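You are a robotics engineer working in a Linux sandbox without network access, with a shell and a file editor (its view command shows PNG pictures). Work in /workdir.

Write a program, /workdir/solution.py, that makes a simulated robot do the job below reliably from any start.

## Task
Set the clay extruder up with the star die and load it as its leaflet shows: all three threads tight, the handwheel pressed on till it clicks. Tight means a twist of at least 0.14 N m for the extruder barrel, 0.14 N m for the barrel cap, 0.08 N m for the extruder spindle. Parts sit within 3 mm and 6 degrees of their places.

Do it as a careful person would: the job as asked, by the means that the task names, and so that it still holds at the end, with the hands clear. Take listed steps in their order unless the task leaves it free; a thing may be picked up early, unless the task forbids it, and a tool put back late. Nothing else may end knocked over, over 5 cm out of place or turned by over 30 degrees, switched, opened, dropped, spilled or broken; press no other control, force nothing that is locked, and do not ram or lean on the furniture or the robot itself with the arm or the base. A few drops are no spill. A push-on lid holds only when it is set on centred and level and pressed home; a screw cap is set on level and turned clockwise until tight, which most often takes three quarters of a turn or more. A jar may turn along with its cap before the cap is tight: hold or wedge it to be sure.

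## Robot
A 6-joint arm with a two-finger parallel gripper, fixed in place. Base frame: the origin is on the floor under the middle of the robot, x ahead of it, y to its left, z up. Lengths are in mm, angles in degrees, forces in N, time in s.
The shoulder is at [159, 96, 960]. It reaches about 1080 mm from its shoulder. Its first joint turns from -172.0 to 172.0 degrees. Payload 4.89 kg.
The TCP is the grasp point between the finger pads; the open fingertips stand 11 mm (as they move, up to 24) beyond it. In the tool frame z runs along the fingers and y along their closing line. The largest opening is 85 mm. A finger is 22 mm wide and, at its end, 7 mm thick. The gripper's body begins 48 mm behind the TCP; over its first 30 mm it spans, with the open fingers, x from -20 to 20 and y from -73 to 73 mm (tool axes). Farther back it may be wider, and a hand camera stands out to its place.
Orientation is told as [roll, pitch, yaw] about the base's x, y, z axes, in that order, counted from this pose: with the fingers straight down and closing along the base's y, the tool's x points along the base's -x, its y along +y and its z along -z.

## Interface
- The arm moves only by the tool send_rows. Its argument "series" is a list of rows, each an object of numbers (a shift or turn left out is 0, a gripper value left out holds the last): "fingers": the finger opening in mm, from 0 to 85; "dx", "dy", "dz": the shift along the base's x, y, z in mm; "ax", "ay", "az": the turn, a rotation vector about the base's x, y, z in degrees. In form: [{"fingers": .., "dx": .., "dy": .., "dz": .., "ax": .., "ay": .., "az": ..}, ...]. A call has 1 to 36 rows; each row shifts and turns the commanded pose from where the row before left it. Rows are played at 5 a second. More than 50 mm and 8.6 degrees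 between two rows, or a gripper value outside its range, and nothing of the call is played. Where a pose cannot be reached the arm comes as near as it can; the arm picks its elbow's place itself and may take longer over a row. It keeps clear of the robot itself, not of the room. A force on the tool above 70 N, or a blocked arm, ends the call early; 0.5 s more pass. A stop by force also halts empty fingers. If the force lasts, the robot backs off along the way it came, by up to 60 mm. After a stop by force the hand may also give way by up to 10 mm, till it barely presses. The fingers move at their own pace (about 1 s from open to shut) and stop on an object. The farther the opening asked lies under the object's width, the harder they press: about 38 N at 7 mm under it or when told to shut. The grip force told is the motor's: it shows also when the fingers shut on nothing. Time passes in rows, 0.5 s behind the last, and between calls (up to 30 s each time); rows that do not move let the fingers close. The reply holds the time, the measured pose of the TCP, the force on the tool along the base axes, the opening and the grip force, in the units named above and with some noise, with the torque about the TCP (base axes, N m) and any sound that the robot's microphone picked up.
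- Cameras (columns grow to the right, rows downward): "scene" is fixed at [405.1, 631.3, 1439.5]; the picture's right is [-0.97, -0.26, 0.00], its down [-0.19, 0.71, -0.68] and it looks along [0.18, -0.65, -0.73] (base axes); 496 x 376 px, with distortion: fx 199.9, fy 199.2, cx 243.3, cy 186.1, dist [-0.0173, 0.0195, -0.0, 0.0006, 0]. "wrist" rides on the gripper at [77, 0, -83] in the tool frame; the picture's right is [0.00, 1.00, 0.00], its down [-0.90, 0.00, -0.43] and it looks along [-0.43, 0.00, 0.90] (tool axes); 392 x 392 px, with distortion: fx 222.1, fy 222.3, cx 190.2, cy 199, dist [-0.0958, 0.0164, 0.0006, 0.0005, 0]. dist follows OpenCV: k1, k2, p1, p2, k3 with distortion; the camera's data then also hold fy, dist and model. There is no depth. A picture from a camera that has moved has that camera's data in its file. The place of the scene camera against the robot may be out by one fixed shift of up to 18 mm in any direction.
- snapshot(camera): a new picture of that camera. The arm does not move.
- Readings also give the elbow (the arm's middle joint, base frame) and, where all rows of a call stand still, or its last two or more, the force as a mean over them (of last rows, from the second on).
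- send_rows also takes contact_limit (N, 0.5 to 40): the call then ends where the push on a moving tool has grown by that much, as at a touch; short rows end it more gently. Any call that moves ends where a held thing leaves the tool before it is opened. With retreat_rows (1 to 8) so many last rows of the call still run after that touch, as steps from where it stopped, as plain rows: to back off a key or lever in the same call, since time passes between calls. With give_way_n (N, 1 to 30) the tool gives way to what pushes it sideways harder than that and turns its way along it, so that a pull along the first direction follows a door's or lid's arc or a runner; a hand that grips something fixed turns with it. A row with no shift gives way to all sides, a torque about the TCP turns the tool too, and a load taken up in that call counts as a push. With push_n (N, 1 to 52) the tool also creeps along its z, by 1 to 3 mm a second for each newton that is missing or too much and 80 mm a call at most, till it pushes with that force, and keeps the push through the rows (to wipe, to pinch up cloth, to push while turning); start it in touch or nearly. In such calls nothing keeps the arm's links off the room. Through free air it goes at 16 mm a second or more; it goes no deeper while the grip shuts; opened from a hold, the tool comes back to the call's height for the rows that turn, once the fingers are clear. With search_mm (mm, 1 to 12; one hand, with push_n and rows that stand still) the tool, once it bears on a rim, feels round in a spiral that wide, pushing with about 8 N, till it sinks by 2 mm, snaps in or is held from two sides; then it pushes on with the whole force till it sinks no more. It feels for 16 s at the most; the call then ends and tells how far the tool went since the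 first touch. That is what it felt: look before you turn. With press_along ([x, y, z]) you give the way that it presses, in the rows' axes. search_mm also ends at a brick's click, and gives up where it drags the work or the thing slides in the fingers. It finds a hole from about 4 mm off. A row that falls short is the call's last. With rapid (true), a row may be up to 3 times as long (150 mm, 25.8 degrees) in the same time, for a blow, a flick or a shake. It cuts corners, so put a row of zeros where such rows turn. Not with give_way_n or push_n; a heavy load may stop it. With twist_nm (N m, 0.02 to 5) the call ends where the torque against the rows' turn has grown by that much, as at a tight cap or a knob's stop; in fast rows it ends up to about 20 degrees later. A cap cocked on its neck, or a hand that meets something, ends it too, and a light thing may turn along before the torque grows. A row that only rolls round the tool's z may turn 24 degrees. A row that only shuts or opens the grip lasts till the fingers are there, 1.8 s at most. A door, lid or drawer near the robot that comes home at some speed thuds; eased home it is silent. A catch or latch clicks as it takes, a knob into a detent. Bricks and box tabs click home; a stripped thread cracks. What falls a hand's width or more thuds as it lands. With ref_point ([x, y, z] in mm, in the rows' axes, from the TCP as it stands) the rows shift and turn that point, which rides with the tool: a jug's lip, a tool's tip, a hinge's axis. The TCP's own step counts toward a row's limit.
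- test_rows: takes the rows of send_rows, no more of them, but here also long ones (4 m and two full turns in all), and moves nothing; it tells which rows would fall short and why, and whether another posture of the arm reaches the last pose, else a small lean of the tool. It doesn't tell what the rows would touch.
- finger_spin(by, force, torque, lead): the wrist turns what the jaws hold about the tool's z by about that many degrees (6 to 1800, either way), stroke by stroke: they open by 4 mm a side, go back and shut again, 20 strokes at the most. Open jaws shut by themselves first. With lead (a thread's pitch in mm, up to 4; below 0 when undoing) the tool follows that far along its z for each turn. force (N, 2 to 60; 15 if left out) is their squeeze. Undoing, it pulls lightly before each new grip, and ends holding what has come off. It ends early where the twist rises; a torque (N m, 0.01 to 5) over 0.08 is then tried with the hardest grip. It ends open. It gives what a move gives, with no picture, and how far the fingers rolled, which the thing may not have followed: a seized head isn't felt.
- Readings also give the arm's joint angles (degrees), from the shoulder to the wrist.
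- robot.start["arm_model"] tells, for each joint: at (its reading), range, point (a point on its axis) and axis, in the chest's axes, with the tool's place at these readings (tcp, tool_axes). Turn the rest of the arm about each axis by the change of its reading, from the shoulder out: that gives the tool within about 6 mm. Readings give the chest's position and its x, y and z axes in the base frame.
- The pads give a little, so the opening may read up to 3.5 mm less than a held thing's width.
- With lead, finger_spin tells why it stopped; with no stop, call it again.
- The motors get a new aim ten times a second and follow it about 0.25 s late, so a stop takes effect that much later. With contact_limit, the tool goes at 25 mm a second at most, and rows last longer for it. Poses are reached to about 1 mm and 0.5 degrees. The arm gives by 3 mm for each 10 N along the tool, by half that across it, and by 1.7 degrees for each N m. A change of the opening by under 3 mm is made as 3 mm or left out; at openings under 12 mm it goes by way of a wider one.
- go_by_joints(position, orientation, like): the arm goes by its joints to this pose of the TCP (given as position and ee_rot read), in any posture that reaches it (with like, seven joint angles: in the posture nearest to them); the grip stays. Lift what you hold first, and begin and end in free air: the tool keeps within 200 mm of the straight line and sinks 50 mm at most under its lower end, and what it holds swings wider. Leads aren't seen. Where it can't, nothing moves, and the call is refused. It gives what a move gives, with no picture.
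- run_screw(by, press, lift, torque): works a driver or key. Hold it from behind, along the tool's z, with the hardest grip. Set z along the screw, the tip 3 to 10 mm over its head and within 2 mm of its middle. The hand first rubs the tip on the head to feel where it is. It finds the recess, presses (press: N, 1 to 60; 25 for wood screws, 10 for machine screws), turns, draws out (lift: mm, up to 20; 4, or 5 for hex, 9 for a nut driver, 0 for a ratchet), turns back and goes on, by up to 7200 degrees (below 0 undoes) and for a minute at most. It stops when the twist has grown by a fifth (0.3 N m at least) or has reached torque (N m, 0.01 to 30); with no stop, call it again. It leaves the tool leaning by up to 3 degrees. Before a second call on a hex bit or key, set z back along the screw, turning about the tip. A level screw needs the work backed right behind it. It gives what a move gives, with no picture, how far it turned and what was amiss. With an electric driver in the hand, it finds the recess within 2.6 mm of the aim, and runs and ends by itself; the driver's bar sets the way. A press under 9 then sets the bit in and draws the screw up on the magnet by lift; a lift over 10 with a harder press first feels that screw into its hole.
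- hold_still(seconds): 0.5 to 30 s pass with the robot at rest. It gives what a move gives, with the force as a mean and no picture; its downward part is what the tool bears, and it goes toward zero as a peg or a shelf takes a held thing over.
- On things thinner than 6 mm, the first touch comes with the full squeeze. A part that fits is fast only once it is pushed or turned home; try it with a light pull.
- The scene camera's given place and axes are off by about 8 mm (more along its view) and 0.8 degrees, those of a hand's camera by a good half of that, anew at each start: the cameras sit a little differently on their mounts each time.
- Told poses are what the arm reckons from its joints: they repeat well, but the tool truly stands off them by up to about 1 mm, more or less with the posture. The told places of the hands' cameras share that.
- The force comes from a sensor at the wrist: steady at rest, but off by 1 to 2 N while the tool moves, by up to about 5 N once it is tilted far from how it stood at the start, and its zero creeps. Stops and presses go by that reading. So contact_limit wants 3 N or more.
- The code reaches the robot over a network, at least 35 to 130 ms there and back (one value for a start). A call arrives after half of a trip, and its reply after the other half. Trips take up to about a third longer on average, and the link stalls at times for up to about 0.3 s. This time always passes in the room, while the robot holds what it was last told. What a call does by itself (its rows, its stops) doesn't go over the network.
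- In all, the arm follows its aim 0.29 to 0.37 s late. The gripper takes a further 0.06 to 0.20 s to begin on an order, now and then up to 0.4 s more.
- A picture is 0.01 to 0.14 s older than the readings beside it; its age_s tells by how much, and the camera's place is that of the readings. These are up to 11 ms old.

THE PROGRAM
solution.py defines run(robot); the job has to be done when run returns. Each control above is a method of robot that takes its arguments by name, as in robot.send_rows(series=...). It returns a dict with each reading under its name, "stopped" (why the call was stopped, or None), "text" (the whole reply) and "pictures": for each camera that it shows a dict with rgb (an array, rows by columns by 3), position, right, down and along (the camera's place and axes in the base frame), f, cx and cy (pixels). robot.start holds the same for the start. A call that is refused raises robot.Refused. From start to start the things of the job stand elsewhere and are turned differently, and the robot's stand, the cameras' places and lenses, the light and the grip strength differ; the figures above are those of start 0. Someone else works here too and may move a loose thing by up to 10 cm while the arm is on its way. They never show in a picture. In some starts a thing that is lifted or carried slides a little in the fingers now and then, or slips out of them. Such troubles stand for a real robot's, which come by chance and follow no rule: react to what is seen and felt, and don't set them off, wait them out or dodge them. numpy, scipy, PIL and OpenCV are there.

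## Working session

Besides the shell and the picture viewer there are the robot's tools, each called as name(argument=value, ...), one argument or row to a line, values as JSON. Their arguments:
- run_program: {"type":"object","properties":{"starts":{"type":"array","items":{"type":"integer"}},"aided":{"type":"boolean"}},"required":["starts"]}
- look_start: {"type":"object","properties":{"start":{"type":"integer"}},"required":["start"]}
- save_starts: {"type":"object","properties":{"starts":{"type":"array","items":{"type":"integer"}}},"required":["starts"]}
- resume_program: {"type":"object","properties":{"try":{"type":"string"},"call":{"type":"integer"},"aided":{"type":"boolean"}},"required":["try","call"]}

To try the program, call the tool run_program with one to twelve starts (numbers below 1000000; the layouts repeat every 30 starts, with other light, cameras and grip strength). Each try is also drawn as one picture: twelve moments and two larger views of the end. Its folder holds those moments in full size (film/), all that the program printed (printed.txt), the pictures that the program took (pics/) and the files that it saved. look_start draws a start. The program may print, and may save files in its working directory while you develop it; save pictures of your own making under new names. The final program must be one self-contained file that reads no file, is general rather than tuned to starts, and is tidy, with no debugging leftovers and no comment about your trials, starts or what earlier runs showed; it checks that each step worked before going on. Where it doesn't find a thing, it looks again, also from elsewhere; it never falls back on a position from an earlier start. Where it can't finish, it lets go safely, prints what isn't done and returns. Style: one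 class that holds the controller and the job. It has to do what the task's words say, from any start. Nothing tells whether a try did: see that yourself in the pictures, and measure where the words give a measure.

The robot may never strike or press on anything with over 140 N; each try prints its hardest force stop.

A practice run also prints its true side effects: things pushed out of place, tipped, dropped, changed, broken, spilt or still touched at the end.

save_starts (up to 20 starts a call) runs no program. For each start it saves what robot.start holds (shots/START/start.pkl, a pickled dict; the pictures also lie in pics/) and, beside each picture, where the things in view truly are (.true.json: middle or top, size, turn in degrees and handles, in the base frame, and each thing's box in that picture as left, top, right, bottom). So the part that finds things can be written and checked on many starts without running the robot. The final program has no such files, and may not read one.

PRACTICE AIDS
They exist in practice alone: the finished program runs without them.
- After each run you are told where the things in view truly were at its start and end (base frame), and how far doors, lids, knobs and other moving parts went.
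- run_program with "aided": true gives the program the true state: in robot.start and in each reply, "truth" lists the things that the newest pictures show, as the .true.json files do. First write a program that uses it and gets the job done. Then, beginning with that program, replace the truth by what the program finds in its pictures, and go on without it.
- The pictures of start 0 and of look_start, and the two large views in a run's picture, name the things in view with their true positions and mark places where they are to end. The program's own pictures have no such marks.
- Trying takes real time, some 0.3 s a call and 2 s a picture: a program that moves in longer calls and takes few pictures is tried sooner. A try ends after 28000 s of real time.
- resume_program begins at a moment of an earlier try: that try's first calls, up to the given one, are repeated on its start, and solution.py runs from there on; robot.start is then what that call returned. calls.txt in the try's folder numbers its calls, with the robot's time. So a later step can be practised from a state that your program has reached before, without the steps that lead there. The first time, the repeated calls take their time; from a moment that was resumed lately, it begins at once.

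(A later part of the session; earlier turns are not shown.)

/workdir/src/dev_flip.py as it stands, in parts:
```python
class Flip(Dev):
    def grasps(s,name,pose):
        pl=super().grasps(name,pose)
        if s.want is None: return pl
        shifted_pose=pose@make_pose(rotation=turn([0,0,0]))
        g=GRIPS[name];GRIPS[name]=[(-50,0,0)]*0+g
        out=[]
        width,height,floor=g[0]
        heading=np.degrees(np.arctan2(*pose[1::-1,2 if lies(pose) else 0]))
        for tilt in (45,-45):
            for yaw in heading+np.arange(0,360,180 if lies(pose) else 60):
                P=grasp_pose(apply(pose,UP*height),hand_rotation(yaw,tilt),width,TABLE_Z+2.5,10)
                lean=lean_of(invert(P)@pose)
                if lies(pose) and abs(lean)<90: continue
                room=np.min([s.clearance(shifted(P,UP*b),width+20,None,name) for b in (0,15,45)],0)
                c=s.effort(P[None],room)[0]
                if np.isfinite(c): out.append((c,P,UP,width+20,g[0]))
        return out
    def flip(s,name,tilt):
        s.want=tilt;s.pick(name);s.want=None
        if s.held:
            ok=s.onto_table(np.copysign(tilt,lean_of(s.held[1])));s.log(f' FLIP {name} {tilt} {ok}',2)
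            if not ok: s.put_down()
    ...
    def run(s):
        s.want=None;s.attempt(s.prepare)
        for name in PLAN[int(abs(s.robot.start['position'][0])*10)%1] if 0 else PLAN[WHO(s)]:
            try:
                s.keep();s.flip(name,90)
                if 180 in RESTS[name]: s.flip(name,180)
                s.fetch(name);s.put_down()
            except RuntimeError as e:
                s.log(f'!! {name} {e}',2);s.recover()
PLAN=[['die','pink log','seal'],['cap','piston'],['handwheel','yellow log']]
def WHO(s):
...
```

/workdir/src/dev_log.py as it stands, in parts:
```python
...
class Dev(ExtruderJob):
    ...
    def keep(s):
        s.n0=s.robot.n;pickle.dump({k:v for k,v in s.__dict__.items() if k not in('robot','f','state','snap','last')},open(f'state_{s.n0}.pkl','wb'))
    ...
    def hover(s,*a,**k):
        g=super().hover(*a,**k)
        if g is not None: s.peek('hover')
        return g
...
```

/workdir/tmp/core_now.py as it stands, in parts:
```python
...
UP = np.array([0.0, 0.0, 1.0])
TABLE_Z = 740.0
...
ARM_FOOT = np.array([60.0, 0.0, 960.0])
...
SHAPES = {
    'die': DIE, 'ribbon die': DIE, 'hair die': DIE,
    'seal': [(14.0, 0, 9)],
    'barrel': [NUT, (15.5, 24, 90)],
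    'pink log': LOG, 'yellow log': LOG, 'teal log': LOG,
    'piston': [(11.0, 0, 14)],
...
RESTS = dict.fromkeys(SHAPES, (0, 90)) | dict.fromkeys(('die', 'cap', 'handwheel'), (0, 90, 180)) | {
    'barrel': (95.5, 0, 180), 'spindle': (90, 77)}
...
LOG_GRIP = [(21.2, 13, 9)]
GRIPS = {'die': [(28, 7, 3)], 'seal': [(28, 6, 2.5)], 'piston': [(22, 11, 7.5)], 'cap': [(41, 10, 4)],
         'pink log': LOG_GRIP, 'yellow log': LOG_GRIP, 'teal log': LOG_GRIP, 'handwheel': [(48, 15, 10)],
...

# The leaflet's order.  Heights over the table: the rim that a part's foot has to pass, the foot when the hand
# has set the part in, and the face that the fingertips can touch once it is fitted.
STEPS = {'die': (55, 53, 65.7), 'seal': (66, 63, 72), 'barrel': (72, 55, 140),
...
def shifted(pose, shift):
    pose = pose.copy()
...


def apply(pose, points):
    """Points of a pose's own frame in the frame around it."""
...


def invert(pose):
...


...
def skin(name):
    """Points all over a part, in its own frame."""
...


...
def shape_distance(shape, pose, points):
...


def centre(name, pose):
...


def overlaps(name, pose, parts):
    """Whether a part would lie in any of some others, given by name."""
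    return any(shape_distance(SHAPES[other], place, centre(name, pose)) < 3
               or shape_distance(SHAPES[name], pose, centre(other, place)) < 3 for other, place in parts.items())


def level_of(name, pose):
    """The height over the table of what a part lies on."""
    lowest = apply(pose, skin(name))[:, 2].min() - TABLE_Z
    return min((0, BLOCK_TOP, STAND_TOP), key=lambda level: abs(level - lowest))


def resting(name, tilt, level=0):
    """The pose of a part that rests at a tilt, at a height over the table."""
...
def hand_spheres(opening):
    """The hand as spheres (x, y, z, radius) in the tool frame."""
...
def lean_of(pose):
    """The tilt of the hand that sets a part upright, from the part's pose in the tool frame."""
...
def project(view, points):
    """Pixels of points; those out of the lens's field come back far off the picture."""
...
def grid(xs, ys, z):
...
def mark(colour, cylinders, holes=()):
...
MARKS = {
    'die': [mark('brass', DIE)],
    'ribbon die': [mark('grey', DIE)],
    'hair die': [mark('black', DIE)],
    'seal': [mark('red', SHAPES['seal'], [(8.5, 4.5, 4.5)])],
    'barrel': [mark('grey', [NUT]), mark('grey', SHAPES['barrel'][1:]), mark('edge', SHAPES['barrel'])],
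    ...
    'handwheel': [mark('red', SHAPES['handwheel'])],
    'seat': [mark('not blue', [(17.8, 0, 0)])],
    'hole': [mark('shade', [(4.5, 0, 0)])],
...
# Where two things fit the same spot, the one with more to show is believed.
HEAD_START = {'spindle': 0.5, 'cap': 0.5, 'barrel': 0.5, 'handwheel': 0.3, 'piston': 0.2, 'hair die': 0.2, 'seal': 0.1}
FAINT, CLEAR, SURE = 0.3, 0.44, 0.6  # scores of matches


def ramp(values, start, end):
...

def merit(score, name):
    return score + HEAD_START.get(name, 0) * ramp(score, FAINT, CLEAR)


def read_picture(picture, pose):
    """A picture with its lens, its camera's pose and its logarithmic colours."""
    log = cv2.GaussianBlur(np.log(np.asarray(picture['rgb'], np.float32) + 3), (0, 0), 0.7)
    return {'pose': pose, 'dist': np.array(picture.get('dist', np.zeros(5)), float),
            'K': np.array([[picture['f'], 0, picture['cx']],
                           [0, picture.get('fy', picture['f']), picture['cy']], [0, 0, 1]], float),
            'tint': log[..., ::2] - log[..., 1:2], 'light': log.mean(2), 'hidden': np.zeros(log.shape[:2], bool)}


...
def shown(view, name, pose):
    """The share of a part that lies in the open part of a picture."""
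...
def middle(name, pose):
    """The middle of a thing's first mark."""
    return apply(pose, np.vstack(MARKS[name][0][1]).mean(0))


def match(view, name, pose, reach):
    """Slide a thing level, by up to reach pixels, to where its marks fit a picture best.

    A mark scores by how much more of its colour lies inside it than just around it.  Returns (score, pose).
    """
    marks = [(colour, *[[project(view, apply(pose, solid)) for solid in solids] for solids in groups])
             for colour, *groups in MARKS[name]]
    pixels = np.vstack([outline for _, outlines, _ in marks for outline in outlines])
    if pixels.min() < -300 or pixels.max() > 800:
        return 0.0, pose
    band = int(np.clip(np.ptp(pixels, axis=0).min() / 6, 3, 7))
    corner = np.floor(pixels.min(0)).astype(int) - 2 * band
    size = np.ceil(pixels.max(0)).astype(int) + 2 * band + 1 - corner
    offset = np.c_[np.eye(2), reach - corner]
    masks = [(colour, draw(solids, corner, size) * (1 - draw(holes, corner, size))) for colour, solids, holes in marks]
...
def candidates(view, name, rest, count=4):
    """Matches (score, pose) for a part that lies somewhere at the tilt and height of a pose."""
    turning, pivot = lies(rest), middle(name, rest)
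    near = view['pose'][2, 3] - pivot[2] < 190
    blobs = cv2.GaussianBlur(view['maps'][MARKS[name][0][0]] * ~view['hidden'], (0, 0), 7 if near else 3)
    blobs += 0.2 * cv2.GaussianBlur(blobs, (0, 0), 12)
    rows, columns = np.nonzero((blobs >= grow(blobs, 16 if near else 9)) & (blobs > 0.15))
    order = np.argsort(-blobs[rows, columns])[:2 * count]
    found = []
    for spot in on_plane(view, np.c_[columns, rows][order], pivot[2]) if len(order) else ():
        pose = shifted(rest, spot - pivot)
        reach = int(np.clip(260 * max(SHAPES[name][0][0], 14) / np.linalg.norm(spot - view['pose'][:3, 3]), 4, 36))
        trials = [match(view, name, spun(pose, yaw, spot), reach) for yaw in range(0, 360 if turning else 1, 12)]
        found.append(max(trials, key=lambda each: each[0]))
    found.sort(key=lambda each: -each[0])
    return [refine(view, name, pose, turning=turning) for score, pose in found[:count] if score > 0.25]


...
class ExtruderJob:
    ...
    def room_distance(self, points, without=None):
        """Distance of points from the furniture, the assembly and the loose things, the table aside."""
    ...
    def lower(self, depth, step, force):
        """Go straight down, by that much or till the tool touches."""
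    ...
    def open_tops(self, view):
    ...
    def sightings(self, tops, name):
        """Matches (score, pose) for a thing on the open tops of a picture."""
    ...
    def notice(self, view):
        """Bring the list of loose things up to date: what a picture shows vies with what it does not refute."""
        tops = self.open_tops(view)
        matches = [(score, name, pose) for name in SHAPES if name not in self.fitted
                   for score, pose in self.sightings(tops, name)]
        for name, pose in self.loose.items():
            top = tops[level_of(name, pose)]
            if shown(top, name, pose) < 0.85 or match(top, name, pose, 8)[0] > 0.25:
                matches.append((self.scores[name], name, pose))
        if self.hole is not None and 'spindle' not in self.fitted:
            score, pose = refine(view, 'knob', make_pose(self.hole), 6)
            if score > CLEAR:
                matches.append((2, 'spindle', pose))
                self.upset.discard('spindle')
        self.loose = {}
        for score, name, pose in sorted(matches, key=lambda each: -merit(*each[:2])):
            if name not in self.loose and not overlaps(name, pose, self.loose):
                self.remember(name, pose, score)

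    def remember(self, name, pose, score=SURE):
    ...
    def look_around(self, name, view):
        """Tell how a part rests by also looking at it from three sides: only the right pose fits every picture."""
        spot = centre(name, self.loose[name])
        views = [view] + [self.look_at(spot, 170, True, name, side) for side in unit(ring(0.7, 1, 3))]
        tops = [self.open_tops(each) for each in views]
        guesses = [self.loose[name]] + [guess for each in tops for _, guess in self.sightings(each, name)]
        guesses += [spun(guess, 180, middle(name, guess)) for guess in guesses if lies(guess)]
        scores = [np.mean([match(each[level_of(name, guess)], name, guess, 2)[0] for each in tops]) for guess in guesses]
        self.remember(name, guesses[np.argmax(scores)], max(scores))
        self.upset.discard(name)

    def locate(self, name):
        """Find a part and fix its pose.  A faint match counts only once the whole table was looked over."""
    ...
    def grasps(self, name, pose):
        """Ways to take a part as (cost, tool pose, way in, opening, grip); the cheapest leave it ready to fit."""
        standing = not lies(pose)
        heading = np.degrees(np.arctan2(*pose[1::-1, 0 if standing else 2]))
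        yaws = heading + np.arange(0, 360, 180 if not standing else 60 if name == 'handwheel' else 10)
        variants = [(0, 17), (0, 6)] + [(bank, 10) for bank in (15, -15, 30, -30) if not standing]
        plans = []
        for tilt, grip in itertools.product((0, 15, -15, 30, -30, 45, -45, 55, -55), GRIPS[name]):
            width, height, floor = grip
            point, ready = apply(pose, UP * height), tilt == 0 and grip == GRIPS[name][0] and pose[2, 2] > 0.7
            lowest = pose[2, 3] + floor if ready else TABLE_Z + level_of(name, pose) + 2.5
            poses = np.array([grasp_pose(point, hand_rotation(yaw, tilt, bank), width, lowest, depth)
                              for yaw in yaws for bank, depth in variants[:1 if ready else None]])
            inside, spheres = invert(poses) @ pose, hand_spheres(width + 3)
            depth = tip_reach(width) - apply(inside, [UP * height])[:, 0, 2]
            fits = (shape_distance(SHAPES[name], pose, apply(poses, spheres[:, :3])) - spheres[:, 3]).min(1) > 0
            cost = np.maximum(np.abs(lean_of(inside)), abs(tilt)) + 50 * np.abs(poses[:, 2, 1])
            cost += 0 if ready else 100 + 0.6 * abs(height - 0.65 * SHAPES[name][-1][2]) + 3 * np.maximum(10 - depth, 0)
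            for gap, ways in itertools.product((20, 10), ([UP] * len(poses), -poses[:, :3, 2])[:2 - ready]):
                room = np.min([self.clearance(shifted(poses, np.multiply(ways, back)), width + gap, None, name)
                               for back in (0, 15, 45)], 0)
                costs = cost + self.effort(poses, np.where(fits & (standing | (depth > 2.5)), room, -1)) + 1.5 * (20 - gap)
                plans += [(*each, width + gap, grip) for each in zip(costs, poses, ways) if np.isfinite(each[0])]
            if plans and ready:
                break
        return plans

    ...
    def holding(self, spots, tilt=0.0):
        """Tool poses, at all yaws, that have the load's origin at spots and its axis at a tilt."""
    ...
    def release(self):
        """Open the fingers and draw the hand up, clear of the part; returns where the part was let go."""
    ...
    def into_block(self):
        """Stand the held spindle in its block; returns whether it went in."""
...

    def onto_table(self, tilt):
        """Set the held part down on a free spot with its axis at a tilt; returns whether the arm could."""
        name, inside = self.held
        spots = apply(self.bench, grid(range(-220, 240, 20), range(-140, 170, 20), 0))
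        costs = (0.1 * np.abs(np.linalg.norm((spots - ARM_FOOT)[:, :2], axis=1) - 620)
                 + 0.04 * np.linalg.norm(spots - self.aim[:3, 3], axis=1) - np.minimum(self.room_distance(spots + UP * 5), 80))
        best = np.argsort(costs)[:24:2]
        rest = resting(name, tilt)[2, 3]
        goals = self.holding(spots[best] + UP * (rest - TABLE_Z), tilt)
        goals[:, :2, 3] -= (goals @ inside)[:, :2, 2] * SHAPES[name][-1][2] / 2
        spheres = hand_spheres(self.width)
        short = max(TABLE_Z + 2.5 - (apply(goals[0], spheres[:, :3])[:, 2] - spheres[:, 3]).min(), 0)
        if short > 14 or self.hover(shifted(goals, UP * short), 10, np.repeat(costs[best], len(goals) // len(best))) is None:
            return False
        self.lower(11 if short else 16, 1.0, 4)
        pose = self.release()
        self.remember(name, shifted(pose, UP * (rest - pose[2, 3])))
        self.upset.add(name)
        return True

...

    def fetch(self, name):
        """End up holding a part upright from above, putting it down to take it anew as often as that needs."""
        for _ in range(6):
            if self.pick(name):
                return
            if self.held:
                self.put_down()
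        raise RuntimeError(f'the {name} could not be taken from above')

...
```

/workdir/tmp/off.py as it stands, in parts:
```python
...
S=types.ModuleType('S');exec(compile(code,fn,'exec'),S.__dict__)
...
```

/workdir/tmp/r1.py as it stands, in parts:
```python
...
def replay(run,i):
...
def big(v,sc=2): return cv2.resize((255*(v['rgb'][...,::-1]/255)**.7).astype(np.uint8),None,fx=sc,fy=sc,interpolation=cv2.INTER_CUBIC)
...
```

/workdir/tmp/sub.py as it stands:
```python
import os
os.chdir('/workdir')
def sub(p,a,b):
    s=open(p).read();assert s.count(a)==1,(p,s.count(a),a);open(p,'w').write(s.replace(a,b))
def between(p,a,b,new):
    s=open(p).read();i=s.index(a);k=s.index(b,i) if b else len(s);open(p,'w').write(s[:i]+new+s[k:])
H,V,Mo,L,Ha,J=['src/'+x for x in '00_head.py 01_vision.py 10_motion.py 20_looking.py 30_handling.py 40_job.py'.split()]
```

View /workdir/tmp/a.png

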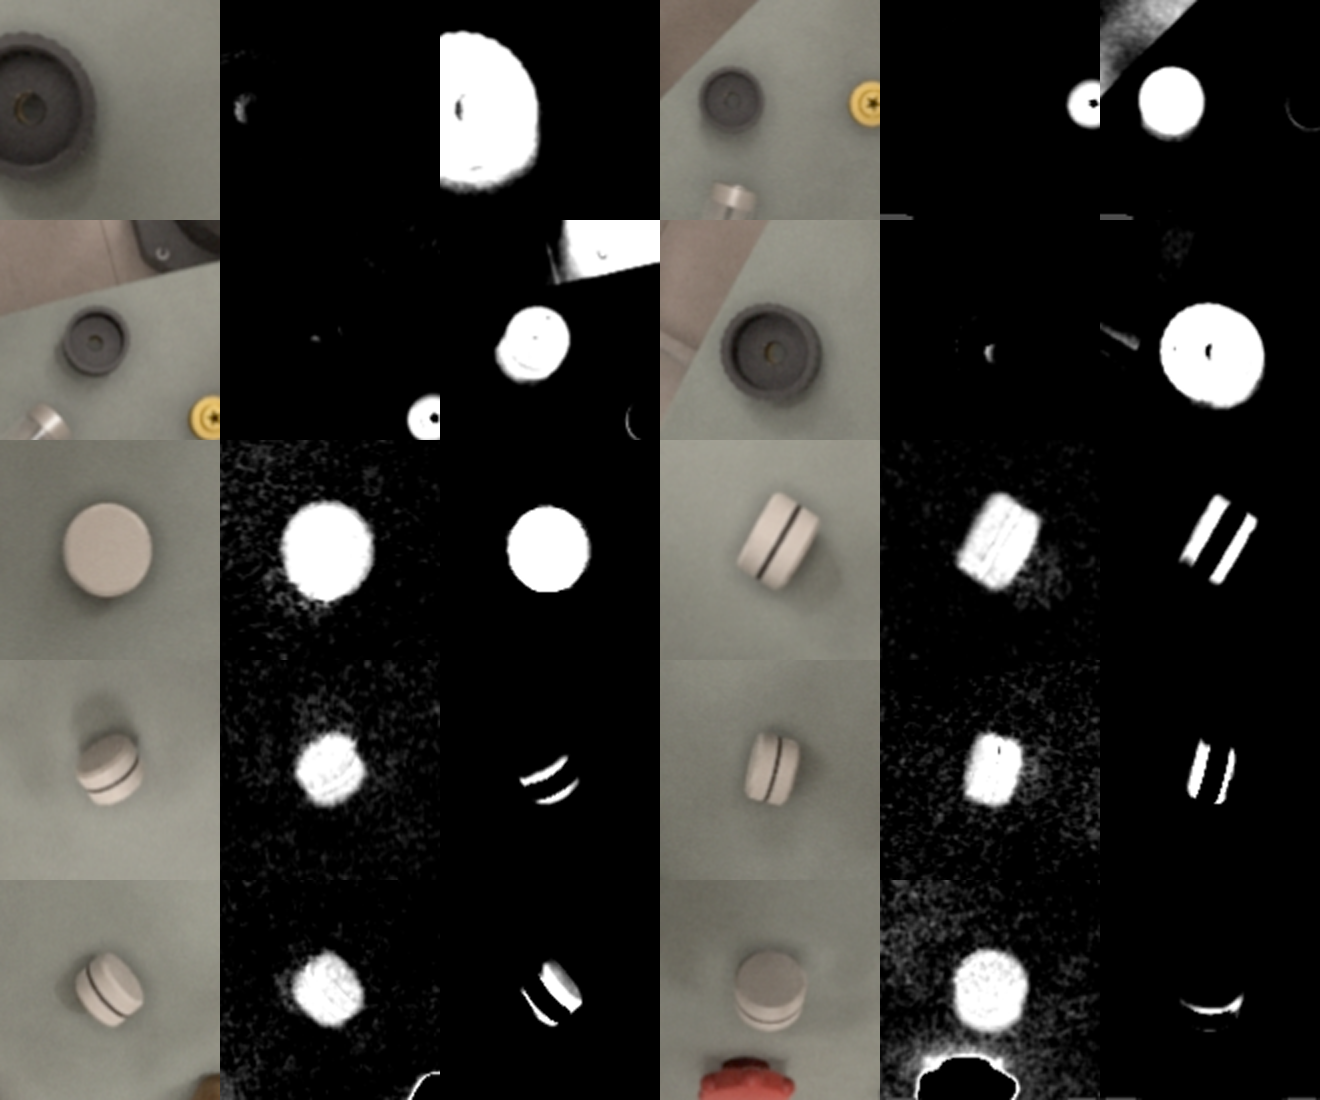

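```bash
cd /workdir/tmp && sed -n '270,286p' ../runs/026_start0/log.txt | grep -v "^   #" | cut -c1-150; grep -v "^   #" ../runs/026_start9/log.txt | sed -n '17,60p' | grep -v view | cut -c1-120; OMP_NUM_THREADS=1 python r1.py 1.2 3 026_start0:78 026_start0:79 026_start0:14; python - <<'EOF'
from r1 import *
ims=[]
for a in ['026_start5:40','026_start5:42','026_start5:37','026_start5:38']:
    j,v,d=replay(*a.split(':'));P=j.last_seen['piston'] if not d['held'] else d['tool']@d['held'][1]
    p=S.project(v,S.centre('piston',P));ims.append(cv2.resize(cv2.getRectSubPix(big(v,1),(70,70),(float(p[0]),float(p[1]))),None,fx=5,fy=5,interpolation=cv2.INTER_CUBIC))
a=cv2.imread('a.png');b=np.hstack(ims);b=cv2.copyMakeBorder(b,0,0,0,max(0,a.shape[1]-b.shape[1]),0)[:,:a.shape[1]]
cv2.imwrite('a.png',np.vstack([a,b]))
EOF
```

```text
 grip pink log (21.2, 13, 9) lean -45 in [-15.44  -0.    23.87] w 20.8
  view 69 #222 lifted pink log
 lifted pink log err[ 0.4 -0.1 -0.4] ang0
  view 70 #225 hover pink log
 hover pink log err[-0.1  0.1 -0.2] ang90
 FLIP pink log 90 True
  view 71 #230 locate pink log
  notice: die err[-55.   89.9  -7.5] ang90
  view 72 #232 locate pink log
  notice: no spindle
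  notice: no spindle
 survey touch -1.30 leaflet 229 5 missing set()
 located handwheel at [ 17. 161.  10.] err[-0.3 -1.1  0.5] ang0 tilt 0 score 0.60
 handwheel: seen tilt 0 true 0 score 0.60 err[-0.3 -1.1  0.5] ang0
 grip handwheel (48, 15, 10) lean 45 in [17.16 -0.   22.59] w 47.5
 lifted handwheel err[-0.4 -1.1 -0.3] ang0
 hover handwheel err[ 0.  -1.  -0.4] ang90
 FLIP handwheel 90 True
  notice: handwheel err[ 7.6  1.6 14.5] ang90
 located handwheel at [-176.   -5.   10.] err[ 0.7 -0.5  0.5] ang0 tilt 0 score 0.60
 handwheel: seen tilt 0 true 0 score 0.60 err[ 0.7 -0.5  0.5] ang0
 grip handwheel (48, 15, 10) lean -45 in [-17.17  -0.    21.89] w 47.9
 lifted handwheel err[ 0.9 -0.3  0.2] ang0
 FLIP handwheel 180 False
 hover handwheel err[0.6 0.2 0.7] ang0
 located handwheel at [-160.   38.   10.] err[-0.2 -1.1  0.5] ang0 tilt 0 score 0.60
 handwheel: seen tilt 0 true 0 score 0.60 err[-0.2 -1.1  0.5] ang0
 grip handwheel (48, 15, 10) lean -0 in [ 0.07 -0.   31.9 ] w 48.5
 lifted handwheel err[-0.3 -0.7  0.2] ang0
 hover handwheel err[-0.3 -0.9 -0.1] ang0
 located yellow log at [-127.  -53.    8.] err[-0.8 -0.4  0. ] ang0 tilt 0 score 0.60
 yellow log: seen tilt 0 true 0 score 0.60 err[-0.8 -0.4  0. ] ang0
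```

View /workdir/tmp/a.png

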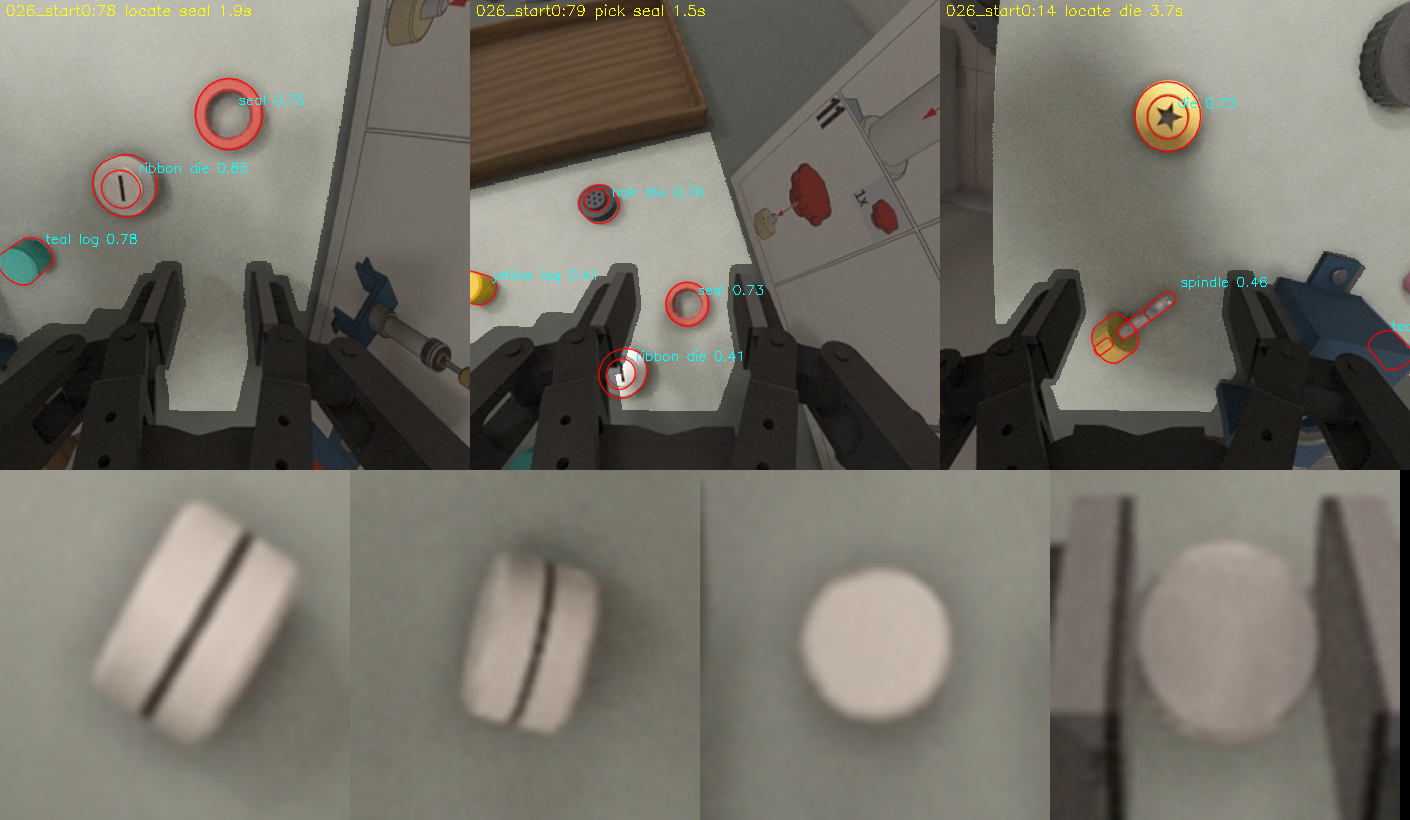

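```bash
cd /workdir/tmp && OMP_NUM_THREADS=1 python - <<'EOF'
from r1 import *
j,v,d=replay('026_start0',71);T=j.open_tops(v)
print({k:round(s,2) for k,s in j.scores.items()},j.upset)
for n in ('die','spindle'):
    print(n,'mem',S.centre(n,j.loose[n]).round(),[(round(s,2),S.centre(n,P).round(),round(P[2,2],1),S.shown(v,n,P).round(2)) for s,P in j.sightings(T,n)])
sp=j.loose['spindle'];j.notice(v);print(S.apply(S.invert(j.loose['spindle']),S.centre('die',j.loose['die'])),S.middle('spindle',j.loose['spindle']))
EOF
grep -v "^   #.*{'n': [0-9]*} " ../runs/026_start0/log.txt | grep -A7 "hover pink log err\[-0.1" | cut -c1-200;  sed -n 20,32p ../runs/026_start9/log.txt | cut -c1-160
```

```text
{'handwheel': 0.6, 'cap': 0.6, 'barrel': 0.59, 'spindle': 0.6, 'hair die': 0.6, 'piston': 0.6, 'teal log': 0.6, 'pink log': 0.6, 'seal': 0.6, 'die': 0.6, 'ribbon die': 0.6, 'yellow log': 0.6} {'pink log', 'die'}
die mem [687. -51. 754.] [(0.68, array([629.,  38., 748.]), np.float64(1.0), np.float64(1.0)), (0.39, array([561., 251., 748.]), np.float64(1.0), np.float64(1.0)), (0.75, array([621.,  48., 754.]), np.float64(0.0), np.float64(1.0)), (0.43, array([556., 242., 754.]), np.float64(0.0), np.float64(1.0)), (0.7, array([627.,  40., 745.]), np.float64(-1.0), np.float64(1.0)), (0.37, array([561., 248., 745.]), np.float64(-1.0), np.float64(1.0))]
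spindle mem [620.  56. 753.] [(0.55, array([620.,  54., 753.]), np.float64(0.0), np.float64(1.0)), (0.55, array([620.,  53., 753.]), np.float64(0.0), np.float64(1.0))]
[ 4.75  4.94 56.02] [622.03  46.03 753.  ]
 hover pink log err[-0.1  0.1 -0.2] ang90
   #226 t544 {'contact_limit': 4, 'n': 13} p[-134.8 -134.1   26.9] F[0.5, -0.9, 1.8] Tz0.11 w20.8 
   #227 t545 {'n': 1, 'fingers': 34.8} p[-134.7 -134.2   26.9] F[0.6, -1.0, 1.7] Tz0.11 w35.2 
 FLIP pink log 90 True
  view 71 #230 locate pink log
  notice: die err[-55.   89.9  -7.5] ang90
  view 72 #232 locate pink log
  view 73 #235 locate pink log
   #18 t36 {'n': 1, 'fingers': 12.0} p[ 0.1  0.2 99. ] F[-0.6, -0.2, 0.1] Tz0.02 w11.6 
   #19 t42 {'contact_limit': 4, 'n': 24} p[ 0.1 -0.1 79.6] F[-0.9, 0.4, 0.4] Tz0.04 w11.6 stopped in row 23: the force on the tool changed by as much as was ask
   #20 t43 {'push_n': 6, 'n': 4} p[ 1.1  0.1 79.3] F[-2.1, 0.2, 5.8] Tz0.04 w11.6 
 feel 56.0 -1.30
   #21 t45 {'n': 5} p[  0.7   0.4 102.6] F[0.0, -0.3, -0.4] Tz-0.01 w11.6 
   #22 t47 {'n': 1, 'fingers': 70.0} p[  0.7   0.4 102.6] F[-0.4, -0.2, -0.6] Tz-0.01 w70.3 
   #23 t52 {'n': 21} p[-56.2 -77.7 184.5] F[0.3, 0.1, -1.5] Tz-0.02 w70.3 
  view 9 #24 survey
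   #25 t55 {'n': 14} p[158.7 -47.  184.1] F[0.2, 0.4, -1.2] Tz0.02 w70.3 
  view 10 #26 survey
   #27 t60 {'n': 16} p[ 88.5 135.3 184.4] F[-0.1, 0.1, 0.5] Tz0.01 w70.3 
  view 11 #28 survey
   #29 t63 {'n': 12} p[-142.3  174.8  183.9] F[0.4, 0.0, -0.2] Tz0.0 w70.3 
```

```bash
cd /workdir && cat > tmp/ed4.py <<'EOF'
import sys;sys.path.insert(0,'/workdir/tmp')
from sub import *
between(H,"def overlaps(","def level_of(","""def overlaps(name, pose, parts):
    \"\"\"Whether a part would reach deep into any of some others, given by name.\"\"\"
    def enters(first, place, second, other):
        core = (apply(place, skin(first)) + centre(first, place)) / 2
        return shape_distance(SHAPES[second], other, core).min() < 0

    return any(enters(name, pose, *each) or enters(*each, name, pose) for each in parts.items())


""")
between(H,"GRIPS = {","\n# The leaflet's order","""GRIPS = {'die': [(28, 7, 3), (28, 3, 3)], 'seal': [(28, 6, 2.5)], 'piston': [(22, 11, 7.5)],
         'pink log': LOG_GRIP, 'yellow log': LOG_GRIP, 'teal log': LOG_GRIP,
         'cap': [(41, 10, 4), (41, 6, 4)], 'handwheel': [(48, 15, 10), (48, 12, 10)],
         'barrel': [(31, 75, 58), (31, 86, 70), (31, 60, 43), (31, 46, 29), (46, 12, 3), (46, 3, 3)],
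         'spindle': [(26, 46.5, 40), (7.6, 20, 3), (7.6, 6, 3)]}
""")
sub(V,"""    'seat': [""","""    'tipped cap': [mark('black', SHAPES['cap'][:1])],
    'tipped piston': [mark('grey', SHAPES['piston'])],
    'seat': [""")
sub(V,"""HEAD_START = {'spindle': 0.5, 'cap': 0.5, 'barrel': 0.5, 'handwheel': 0.3, 'piston': 0.2, 'hair die': 0.2, 'seal': 0.1}
""","""HEAD_START = {'spindle': 0.5, 'cap': 0.5, 'barrel': 0.5, 'handwheel': 0.3,
              'piston': 0.2, 'hair die': 0.2, 'tipped cap': 0.2, 'seal': 0.1}
""")
between(V,"def merit(","def read_picture(","""def guise(name, pose):
    \"\"\"The key of a thing's marks: some show others when they are not upright.\"\"\"
    return f'tipped {name}' if pose[2, 2] < 0.7 and f'tipped {name}' in MARKS else name


def merit(score, name, pose):
    return score + HEAD_START.get(guise(name, pose), 0) * ramp(score, FAINT, CLEAR)


""")
sub(V,"np.vstack(MARKS[name][0][1]).mean(0)","np.vstack(MARKS[guise(name, pose)][0][1]).mean(0)")
sub(V,"for colour, *groups in MARKS[name]]","for colour, *groups in MARKS[guise(name, pose)]]")
sub(V,"view['maps'][MARKS[name][0][0]] *","view['maps'][MARKS[guise(name, rest)][0][0]] *")
sub(L,"-merit(*each[:2])","-merit(*each)")
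between(L,"        scores = [np.mean([match(each","        self.upset.discard(name)\n\n    def locate","""        score, _, pose = max(((np.mean([match(each[level_of(name, guess)], name, guess, 2)[0] for each in tops]), name, guess)
                              for guess in guesses), key=lambda each: merit(*each) if name == 'cap' else each[0])
        self.remember(name, pose, score)
""")
sub(Ha,"(0, 15, -15, 30, -30, 45, -45, 55, -55)","(0, 15, -15, 30, -30, 45, -45, 55, -55, -65)")
sub(Ha,"fits & (standing | (depth > 2.5))","fits & (depth > (0 if standing else 2.5))")
between(Ha,"    def onto_table(","    def fetch(","""    def onto_table(self, tilt, fall):
        \"\"\"Let the held part go over a free spot, at a tilt and from a height at most; returns whether the arm could.\"\"\"
        name, inside = self.held
        spots = apply(self.bench, grid(range(-220, 240, 20), range(-140, 170, 20), 0))
        costs = (0.1 * np.abs(np.linalg.norm((spots - ARM_FOOT)[:, :2], axis=1) - 620)
                 + 0.04 * np.linalg.norm(spots - self.aim[:3, 3], axis=1) - np.minimum(self.room_distance(spots + UP * 5), 80))
        best = np.argsort(costs)[:24:2]
        goals = self.holding(spots[best] + UP * (resting(name, tilt)[2, 3] - TABLE_Z), tilt)
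        goals[:, :2, 3] -= (goals @ inside)[:, :2, 2] * SHAPES[name][-1][2] / 2
        spheres = hand_spheres(self.width)
        lift = max(TABLE_Z + 2.5 - (apply(goals[0], spheres[:, :3])[:, 2] - spheres[:, 3]).min(), 0)
        if lift > fall or self.hover(shifted(goals, UP * lift), 10, np.repeat(costs[best], len(goals) // len(best))) is None:
            return False
        self.lower(11 if lift else 16, 1.0, 4)
        self.let_go()
        return True

    def let_go(self):
        \"\"\"Release the part over the table, and expect it there in whatever way it comes to rest.\"\"\"
        name = self.held[0]
        self.remember(name, shifted(resting(name, 0), centre(name, self.release()) * [1, 1, 0]))
        self.upset.add(name)

    def put_down(self):
        \"\"\"Set the held part down so that it stands, or tips onto its foot, if the grip allows; else on its side.\"\"\"
        name, lean = self.held[0], lean_of(self.held[1])
        if name == 'spindle' and self.into_block():
            return
        steepest = np.degrees(np.arctan(2 * SHAPES[name][0][0] / SHAPES[name][-1][2])) - 12
        ways = [(tilt, fall) for fall in (3, 12, 26) for tilt in (0, 12, 25, 36, 48) if tilt < steepest]
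        ways += [(tilt, 14) for tilt in RESTS[name] if tilt]
        if not any(self.onto_table(np.copysign(tilt, lean), fall) for tilt, fall in ways):
            self.lower(self.aim[2, 3] - TABLE_Z, 3.0, 4)
            self.let_go()

""")
D='src/dev_flip.py'
sub(D,"s.onto_table(np.copysign(tilt,lean_of(s.held[1])))","s.onto_table(np.copysign(tilt,lean_of(s.held[1])),25)")
sub(D,"if 180 in RESTS[name]: s.flip(name,180)","if name=='die': s.flip(name,140)\n                if name=='handwheel': s.flip(name,115)")
sub(D,"for tilt in (45,-45):","for tilt in (45,-45) if name!='handwheel' else (-60,):")
sub(D,"PLAN=[['die','pink log','seal'],['cap','piston'],['handwheel','yellow log']]","PLAN=[['die','seal'],['cap','piston'],['handwheel','die']]")
sub(D,"s.keep();s.flip(name,90)","s.keep()\n                if name!='handwheel': s.flip(name,90)")
EOF
python tmp/ed4.py && ./build.sh dev_base.py dev_log.py dev_flip.py && python -c "import solution"; cd tmp; OMP_NUM_THREADS=1 python r1.py 1.2 3 026_start0:71 026_start5:18 026_start5:19
```

```text
(no output)
```

View /workdir/tmp/a.png

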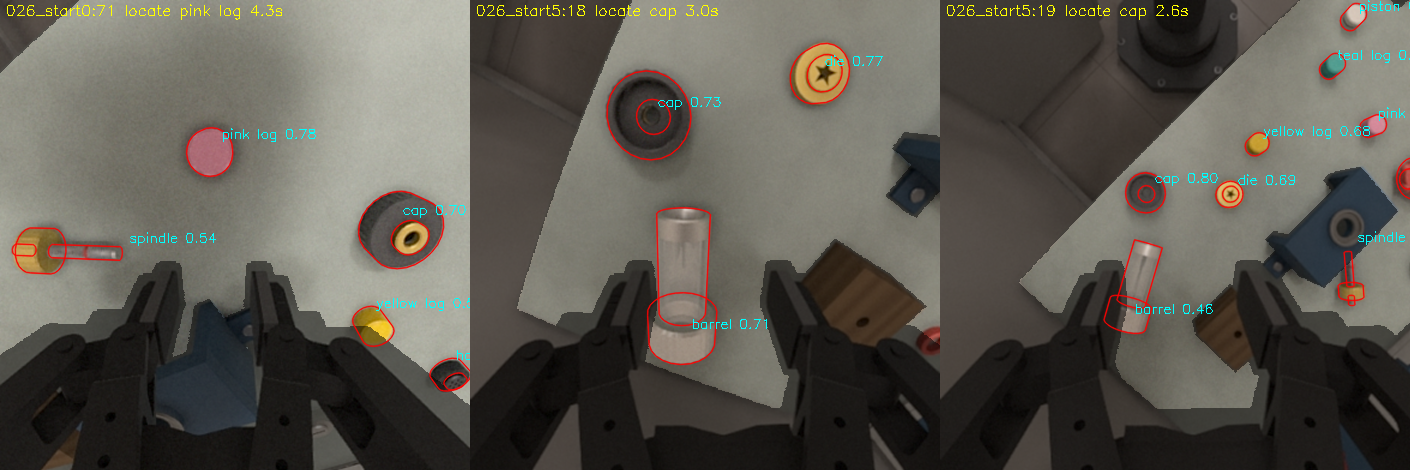

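```bash
cd /workdir && sed -i 's/range(-140, 170, 20), 0))/range(-120, 170, 20), 0))/' src/30_handling.py && ./build.sh dev_base.py dev_log.py dev_flip.py && python -c "import solution"
```

```text
(no output)
```

run_program(
  starts=[0,5,9],
  aided=true,
)

```text
start 0: the program ran to its end; ended at 541 s after 213 calls; force stops 0; side effects: none; picture: runs/027_start0/film.png
truly, at the start (base frame, mm): star die middle [530.0, 135.0, 746.0], turned 60.0 degrees; nylon seal middle [760.0, 329.0, 744.0], turned 124.0 degrees; pink clay log middle [687.0, 229.0, 748.0], turned 117.0 degrees; yellow clay log middle [626.0, 260.0, 748.0], turned -90.0 degrees; teal clay log middle [731.0, 199.0, 748.0], turned -142.0 degrees; white piston middle [962.0, 121.0, 747.0], turned -86.0 degrees; extruder barrel middle [818.0, 141.0, 760.0], turned -94.0 degrees; barrel cap middle [558.0, 240.0, 750.0], turned 177.0 degrees; extruder spindle middle [619.0, 60.0, 753.0], turned 103.0 degrees; red handwheel middle [909.0, 75.0, 750.0], turned 156.0 degrees
truly, at the end (base frame, mm): 
 die: seen tilt 0 true 0 score 0.60 err[ 1.  -0.9  0.5] ang0
 FLIP die 90 True
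 die: seen tilt 90 true 90 score 0.60 err[0.  0.3 0. ] ang90
 FLIP die 140 True
 die: seen tilt 180 true 180 score 0.60 err[ 0.1 -0.5  0.5] ang0
 die: seen tilt 90 true 90 score 0.60 err[ 0.6 -0.4  0. ] ang90
solution.py:1374: RuntimeWarning: invalid value encountered in arccos
  return f"err{(centre_of(name,P)-t['centre']).round(1)} ang{np.degrees(np.arccos(min(1,P[:3,2]@true_pose(t)[:3,2]))):.0f}"
 die: seen tilt 180 true 0 score 0.60 err[ 0.9 -0.3  0.5] angnan
 die: seen tilt 90 true 90 score 0.60 err[ 1.1 -0.1  0. ] ang90
!! die the die has been moved
 seal: seen tilt 0 true 0 score 0.60 err[ 0.4 -0.1  0.5] ang0
 FLIP seal 90 True
 seal: seen tilt 90 true 90 score 0.60 err[-0.  -0.1  0. ] ang89
 seal: seen tilt 0 true 180 score 0.60 err[-0.1  0.   0.5] ang180
real 528s calls 213

start 5: the program ran to its end; ended at 591 s after 225 calls; force stops 0; side effects: none; picture: runs/027_start5/film.png
truly, at the start (base frame, mm): star die middle [664.0, 27.0, 746.0], turned -63.0 degrees; nylon seal middle [892.0, 120.0, 744.0], turned 157.0 degrees; pink clay log middle [584.0, 193.0, 748.0], turned 29.0 degrees; yellow clay log middle [610.0, 57.0, 748.0], turned -156.0 degrees; teal clay log middle [519.0, 143.0, 748.0], turned -156.0 degrees; white piston middle [460.0, 169.0, 747.0], turned -166.0 degrees; extruder barrel middle [761.0, -74.0, 760.0], turned 163.0 degrees; barrel cap middle [831.0, 144.0, 750.0], turned -127.0 degrees; extruder spindle middle [758.0, 172.0, 753.0], turned -173.0 degrees; red handwheel middle [641.0, 251.0, 750.0], turned 6.0 degrees; hair die middle [663.0, 359.0, 746.0], turned -45.0 degrees; wooden tray middle [546.0, 447.0, 752.0], turned -45.0 degrees; green lid middle [405.0, 234.0, 746.0], turned -45.0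 degrees; ribbon die middle [747.0, 274.0, 746.0], turned -45.0 degrees; red lid middle [354.0, 286.0, 746.0], turned -45.0 degrees; clay tub strip middle [355.0, 390.0, 755.0], turned -45.0 degrees
truly, at the end (base frame, mm): 
 cap: seen tilt 0 true 0 score 0.60 err[-0.1  1.1  0. ] ang0
 FLIP cap 90 True
 cap: seen tilt 180 true 180 score 0.60 err[-0.3  1.6  0. ] ang0
 cap: seen tilt 180 true 180 score 0.60 err[0.6 1.  0. ] ang0
 cap: seen tilt 180 true 180 score 0.60 err[-0.1  1.4  0. ] ang0
 cap: seen tilt 180 true 180 score 0.60 err[0.8 1.2 0. ] ang0
 cap: seen tilt 180 true 179 score 0.60 
 cap: seen tilt 180 true 180 score 0.60 err[0.6 0.9 0. ] ang0
!! cap the cap could not be taken from above
 piston: seen tilt 0 true 0 score 0.60 
 FLIP piston 90 True
 piston: seen tilt 0 true 0 score 0.60 
real 588s calls 225

start 9: the program ran to its end; ended at 632 s after 248 calls; force stops 0; side effects: none; picture: runs/027_start9/film.png
truly, at the start (base frame, mm): star die middle [806.0, 279.0, 746.0], turned -138.0 degrees; nylon seal middle [827.0, -20.0, 744.0], turned 144.0 degrees; pink clay log middle [768.0, 23.0, 748.0], turned 64.0 degrees; yellow clay log middle [677.0, 149.0, 748.0], turned -21.0 degrees; teal clay log middle [691.0, -4.0, 748.0], turned -46.0 degrees; white piston middle [656.0, 99.0, 747.0], turned 91.0 degrees; extruder barrel middle [891.0, 116.0, 760.0], turned -3.0 degrees; barrel cap middle [905.0, -129.0, 750.0], turned 82.0 degrees; extruder spindle middle [1032.0, 51.0, 753.0], turned 55.0 degrees; red handwheel middle [930.0, 199.0, 750.0], turned -166.0 degrees; red lid middle [460.0, 250.0, 746.0], turned -45.0 degrees; green lid middle [511.0, 199.0, 746.0], turned -45.0 degrees; purple lid middle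 [408.0, 302.0, 746.0], turned -45.0 degrees; clay tub strip middle [461.0, 355.0, 755.0], turned -45.0 degrees; blue lid middle [356.0, 354.0, 746.0], turned -45.0 degrees; wooden tray middle [652.0, 412.0, 752.0], turned -45.0 degrees
truly, at the end (base frame, mm): star die middle [609.0, 182.0, 746.0], turned -101.0 degrees; nylon seal middle [827.0, -20.0, 744.0], turned 144.0 degrees; pink clay log middle [768.0, 23.0, 748.0], turned 64.0 degrees; yellow clay log middle [677.0, 149.0, 748.0], turned -21.0 degrees; teal clay log middle [691.0, -4.0, 748.0], turned -46.0 degrees; white piston middle [656.0, 99.0, 747.0], turned 91.0 degrees; extruder barrel middle [891.0, 116.0, 760.0], turned -3.0 degrees; barrel cap middle [905.0, -129.0, 750.0], turned 82.0 degrees; extruder spindle middle [1032.0, 51.0, 753.0], turned 55.0 degrees; red handwheel middle [719.0, 238.0, 750.0], turned -165.0 degrees; green lid middle [511.0, 199.0, 746.0], turned -45.0 degrees; red lid middle [460.0, 250.0, 746.0], turned -45.0 degrees; hair die middle [769.0, 323.0, 746.0], turned -45.0 degrees; clay tub strip middle [461.0, 355.0, 755.0], turned -45.0 degrees; wooden tray middle [652.0, 412.0, 752.0], turned -45.0 degrees; purple lid middle [408.0, 302.0, 746.0], turned -45.0 degrees
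 handwheel: seen tilt 0 true 0 score 0.60 err[-0.6 -1.2  0.5] ang0
 nudge handwheel
 handwheel: seen tilt 0 true 0 score 0.60 err[ 0.3 -1.5  0.5] ang0
 die: seen tilt 0 true 0 score 0.60 err[-0.3 -1.3  0.5] ang0
 FLIP die 90 True
 die: seen tilt 90 true 90 score 0.60 err[-0.1 -0.6  0. ] ang90
 FLIP die 140 True
 die: seen tilt 180 true 180 score 0.60 err[0.2 0.1 0.5] ang0
 die: seen tilt 90 true 90 score 0.60 err[ 0.4 -0.4  0. ] ang90
 die: seen tilt 180 true 0 score 0.60 err[-0.4 -0.5  0.5] ang180
solution.py:1374: RuntimeWarning: invalid value encountered in arccos
  return f"err{(centre_of(name,P)-t['centre']).round(1)} ang{np.degrees(np.arccos(min(1,P[:3,2]@true_pose(t)[:3,2]))):.0f}"
 die: seen tilt 90 true 90 score 0.60 err[-0.9 -0.4  0. ] ang89
 die: seen tilt 180 true 0 score 0.60 err[-0.7 -1.   0.5] ang180
 die: seen tilt 90 true 90 score 0.60 err[-0.7 -1.   0. ] ang90
!! die the die could not be taken from above
real 597s calls 248
```

```bash
cd /workdir; grep -v "^   #.*{'n': [0-9]*} " runs/027_start5/log.txt | grep -v "  view" | sed -n '26,62p' | cut -c1-150; grep -n "view\|seen tilt" runs/027_start9/log.txt | sed -n '14,75p' | cut -c1-70 | awk '{printf "%s | ", $0} END {print ""}'
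```

```text
   #62 t161 {'n': 1, 'fingers': 31.0} p[109.   83.4  23.8] F[0.5, 0.6, 1.6] Tz-0.02 w41.5 
 grip cap (41, 6, 4) lean 125 in [-0.73  0.    5.59] w 41.5
   #63 t164 {'contact_limit': 15, 'n': 10} p[109.   83.4  68.5] F[0.0, 0.5, 0.2] Tz0.0 w41.5 
 lifted cap err[-0.   1.6 -0.3] ang0
 hover cap err[0.6 0.2 0.7] ang90
   #70 t178 {'contact_limit': 4, 'n': 13} p[100.7  85.8  26.7] F[-0.6, 0.3, 0.6] Tz-0.07 w41.5 
   #71 t180 {'n': 1, 'fingers': 55.5} p[100.7  85.8  26.8] F[-0.2, 0.1, 1.0] Tz-0.03 w55.2 
 located cap at [ 94. 123.  10.] err[0.6 1.  0. ] ang0 tilt 180 score 0.60
 cap: seen tilt 180 true 180 score 0.60 err[0.6 1.  0. ] ang0
   #82 t218 {'n': 1, 'fingers': 61.0} p[ 53.7 133.4  50.3] F[-0.1, 0.5, 1.4] Tz-0.03 w61.2 
   #86 t227 {'contact_limit': 6, 'n': 11} p[ 89.3 123.6  25.2] F[0.0, 1.0, 1.4] Tz-0.04 w61.2 
   #87 t228 {'n': 1, 'fingers': 31.0} p[ 89.3 123.6  25.3] F[-0.2, 1.3, 1.5] Tz-0.02 w41.5 
 grip cap (41, 6, 4) lean 125 in [-1.47 -0.    7.13] w 41.5
   #88 t231 {'contact_limit': 15, 'n': 10} p[ 54.3 133.7  50.6] F[0.1, 0.2, 1.4] Tz-0.04 w41.5 
 lifted cap err[-0.3  0.7  0.3] ang0
 hover cap err[-0.   0.6  0.8] ang91
   #93 t243 {'contact_limit': 4, 'n': 13} p[100.5  85.   26.5] F[-0.8, 0.3, 1.8] Tz-0.08 w41.5 
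   #94 t244 {'n': 1, 'fingers': 55.5} p[100.5  84.9  26.5] F[-1.0, -0.2, 1.0] Tz-0.05 w55.2 
 located cap at [106. 125.  10.] err[-0.1  1.4  0. ] ang0 tilt 180 score 0.60
 cap: seen tilt 180 true 180 score 0.60 err[-0.1  1.4  0. ] ang0
   #105 t281 {'n': 1, 'fingers': 61.0} p[102.6 123.8  71.2] F[-0.2, 0.7, 0.8] Tz-0.09 w61.2 
   #108 t288 {'contact_limit': 6, 'n': 11} p[102.8 123.8  26.4] F[-0.6, 0.7, 1.9] Tz-0.05 w61.2 
   #109 t290 {'n': 1, 'fingers': 31.0} p[102.8 123.8  26.7] F[-0.6, 0.6, 2.3] Tz-0.03 w41.5 
 grip cap (41, 6, 4) lean -135 in [2.08 0.   7.4 ] w 41.5
   #110 t293 {'contact_limit': 15, 'n': 10} p[102.9 123.9  70.9] F[-0.4, 0.5, 0.2] Tz-0.04 w41.5 
 lifted cap err[0.  0.4 0.2] ang0
 hover cap err[0.7 0.  0.3] ang90
   #115 t304 {'contact_limit': 4, 'n': 13} p[108.2  85.9  25.1] F[-1.0, 0.3, 0.7] Tz-0.09 w41.5 
   #116 t306 {'n': 1, 'fingers': 55.5} p[108.1  85.9  25.1] F[-1.0, 0.1, 0.7] Tz-0.07 w55.6 
 located cap at [ 91. 125.  10.] err[0.8 1.2 0. ] ang0 tilt 180 score 0.60
 cap: seen tilt 180 true 180 score 0.60 err[0.8 1.2 0. ] ang0
   #127 t342 {'n': 1, 'fingers': 61.0} p[ 86.9 123.7  71.5] F[-0.2, 0.5, 1.2] Tz-0.06 w61.6 
   #130 t349 {'contact_limit': 6, 'n': 11} p[ 86.8 123.7  26.7] F[-0.7, 0.2, 1.5] Tz0.01 w61.6 
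   #131 t350 {'n': 1, 'fingers': 31.0} p[ 86.8 123.7  26.8] F[-1.1, 0.3, 2.0] Tz0.0 w40.4 
 grip cap (41, 6, 4) lean -135 in [ 1.86 -0.    7.76] w 40.4
   #132 t353 {'contact_limit': 15, 'n': 10} p[ 87.  123.8  71.3] F[-0.6, 0.5, 0.3] Tz-0.06 w40.4 
 lifted cap err[ 0.1  0.4 -0.5] ang0
41:  view 14 #34 locate handwheel | 43: handwheel: seen tilt 0 true 0 score 0.60 err[-0.6 -1.2  0.5] ang0 | 51:  view 15 #41 locate handwheel | 54:  view 16 #44 locate handwheel | 56:  view 17 #46 locate handwheel | 59:  view 18 #49 locate handwheel | 61:  view 19 #51 locate handwheel | 63: handwheel: seen tilt 0 true 0 score 0.60 err[ 0.3 -1.5  0.5] ang0 | 66:  view 20 #54 pick handwheel | 74:  view 21 #61 lifted handwheel | 80:  view 22 #66 hover handwheel | 86:  view 23 #71 locate die | 88: die: seen tilt 0 true 0 score 0.60 err[-0.3 -1.3  0.5] ang0 | 91:  view 24 #74 pick die | 97:  view 25 #79 lifted die | 102:  view 26 #83 hover die | 109:  view 27 #88 locate die | 111:  view 28 #90 locate die | 113:  view 29 #92 locate die | 115:  view 30 #94 locate die | 117: die: seen tilt 90 true 90 score 0.60 err[-0.1 -0.6  0. ] ang90 | 120:  view 31 #97 pick die | 128:  view 32 #104 lifted die | 132:  view 33 #107 hover die | 139:  view 34 #112 locate die | 141:  view 35 #114 locate die | 143:  view 36 #116 locate die | 145:  view 37 #118 locate die | 147: die: seen tilt 180 true 180 score 0.60 err[0.2 0.1 0.5] ang0 | 150:  view 38 #121 pick die | 156:  view 39 #126 lifted die | 160:  view 40 #129 hover die | 166:  view 41 #134 locate die | 168:  view 42 #136 locate die | 170:  view 43 #138 locate die | 172:  view 44 #140 locate die | 174: die: seen tilt 90 true 90 score 0.60 err[ 0.4 -0.4  0. ] ang90 | 177:  view 45 #143 pick die | 183:  view 46 #148 lifted die | 187:  view 47 #151 hover die |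 193:  view 48 #156 locate die | 196:  view 49 #159 locate die | 199:  view 50 #162 locate die | 201:  view 51 #164 locate die | 203: die: seen tilt 180 true 0 score 0.60 err[-0.4 -0.5  0.5] ang180 | 206:  view 52 #167 pick die | 212:  view 53 #172 lifted die | 216:  view 54 #175 hover die | 222:  view 55 #180 locate die | 224:  view 56 #182 locate die | 226:  view 57 #184 locate die | 228:  view 58 #186 locate die | 230: die: seen tilt 90 true 90 score 0.60 err[-0.9 -0.4  0. ] ang89 | 233:  view 59 #189 pick die | 240:  view 60 #195 lifted die | 244:  view 61 #198 hover die | 250:  view 62 #203 locate die | 252:  view 63 #205 locate die | 254:  view 64 #207 locate die | 256:  view 65 #209 locate die | 258: die: seen tilt 180 true 0 score 0.60 err[-0.7 -1.   0.5] ang180 | 261:  view 66 #212 pick die | 
```

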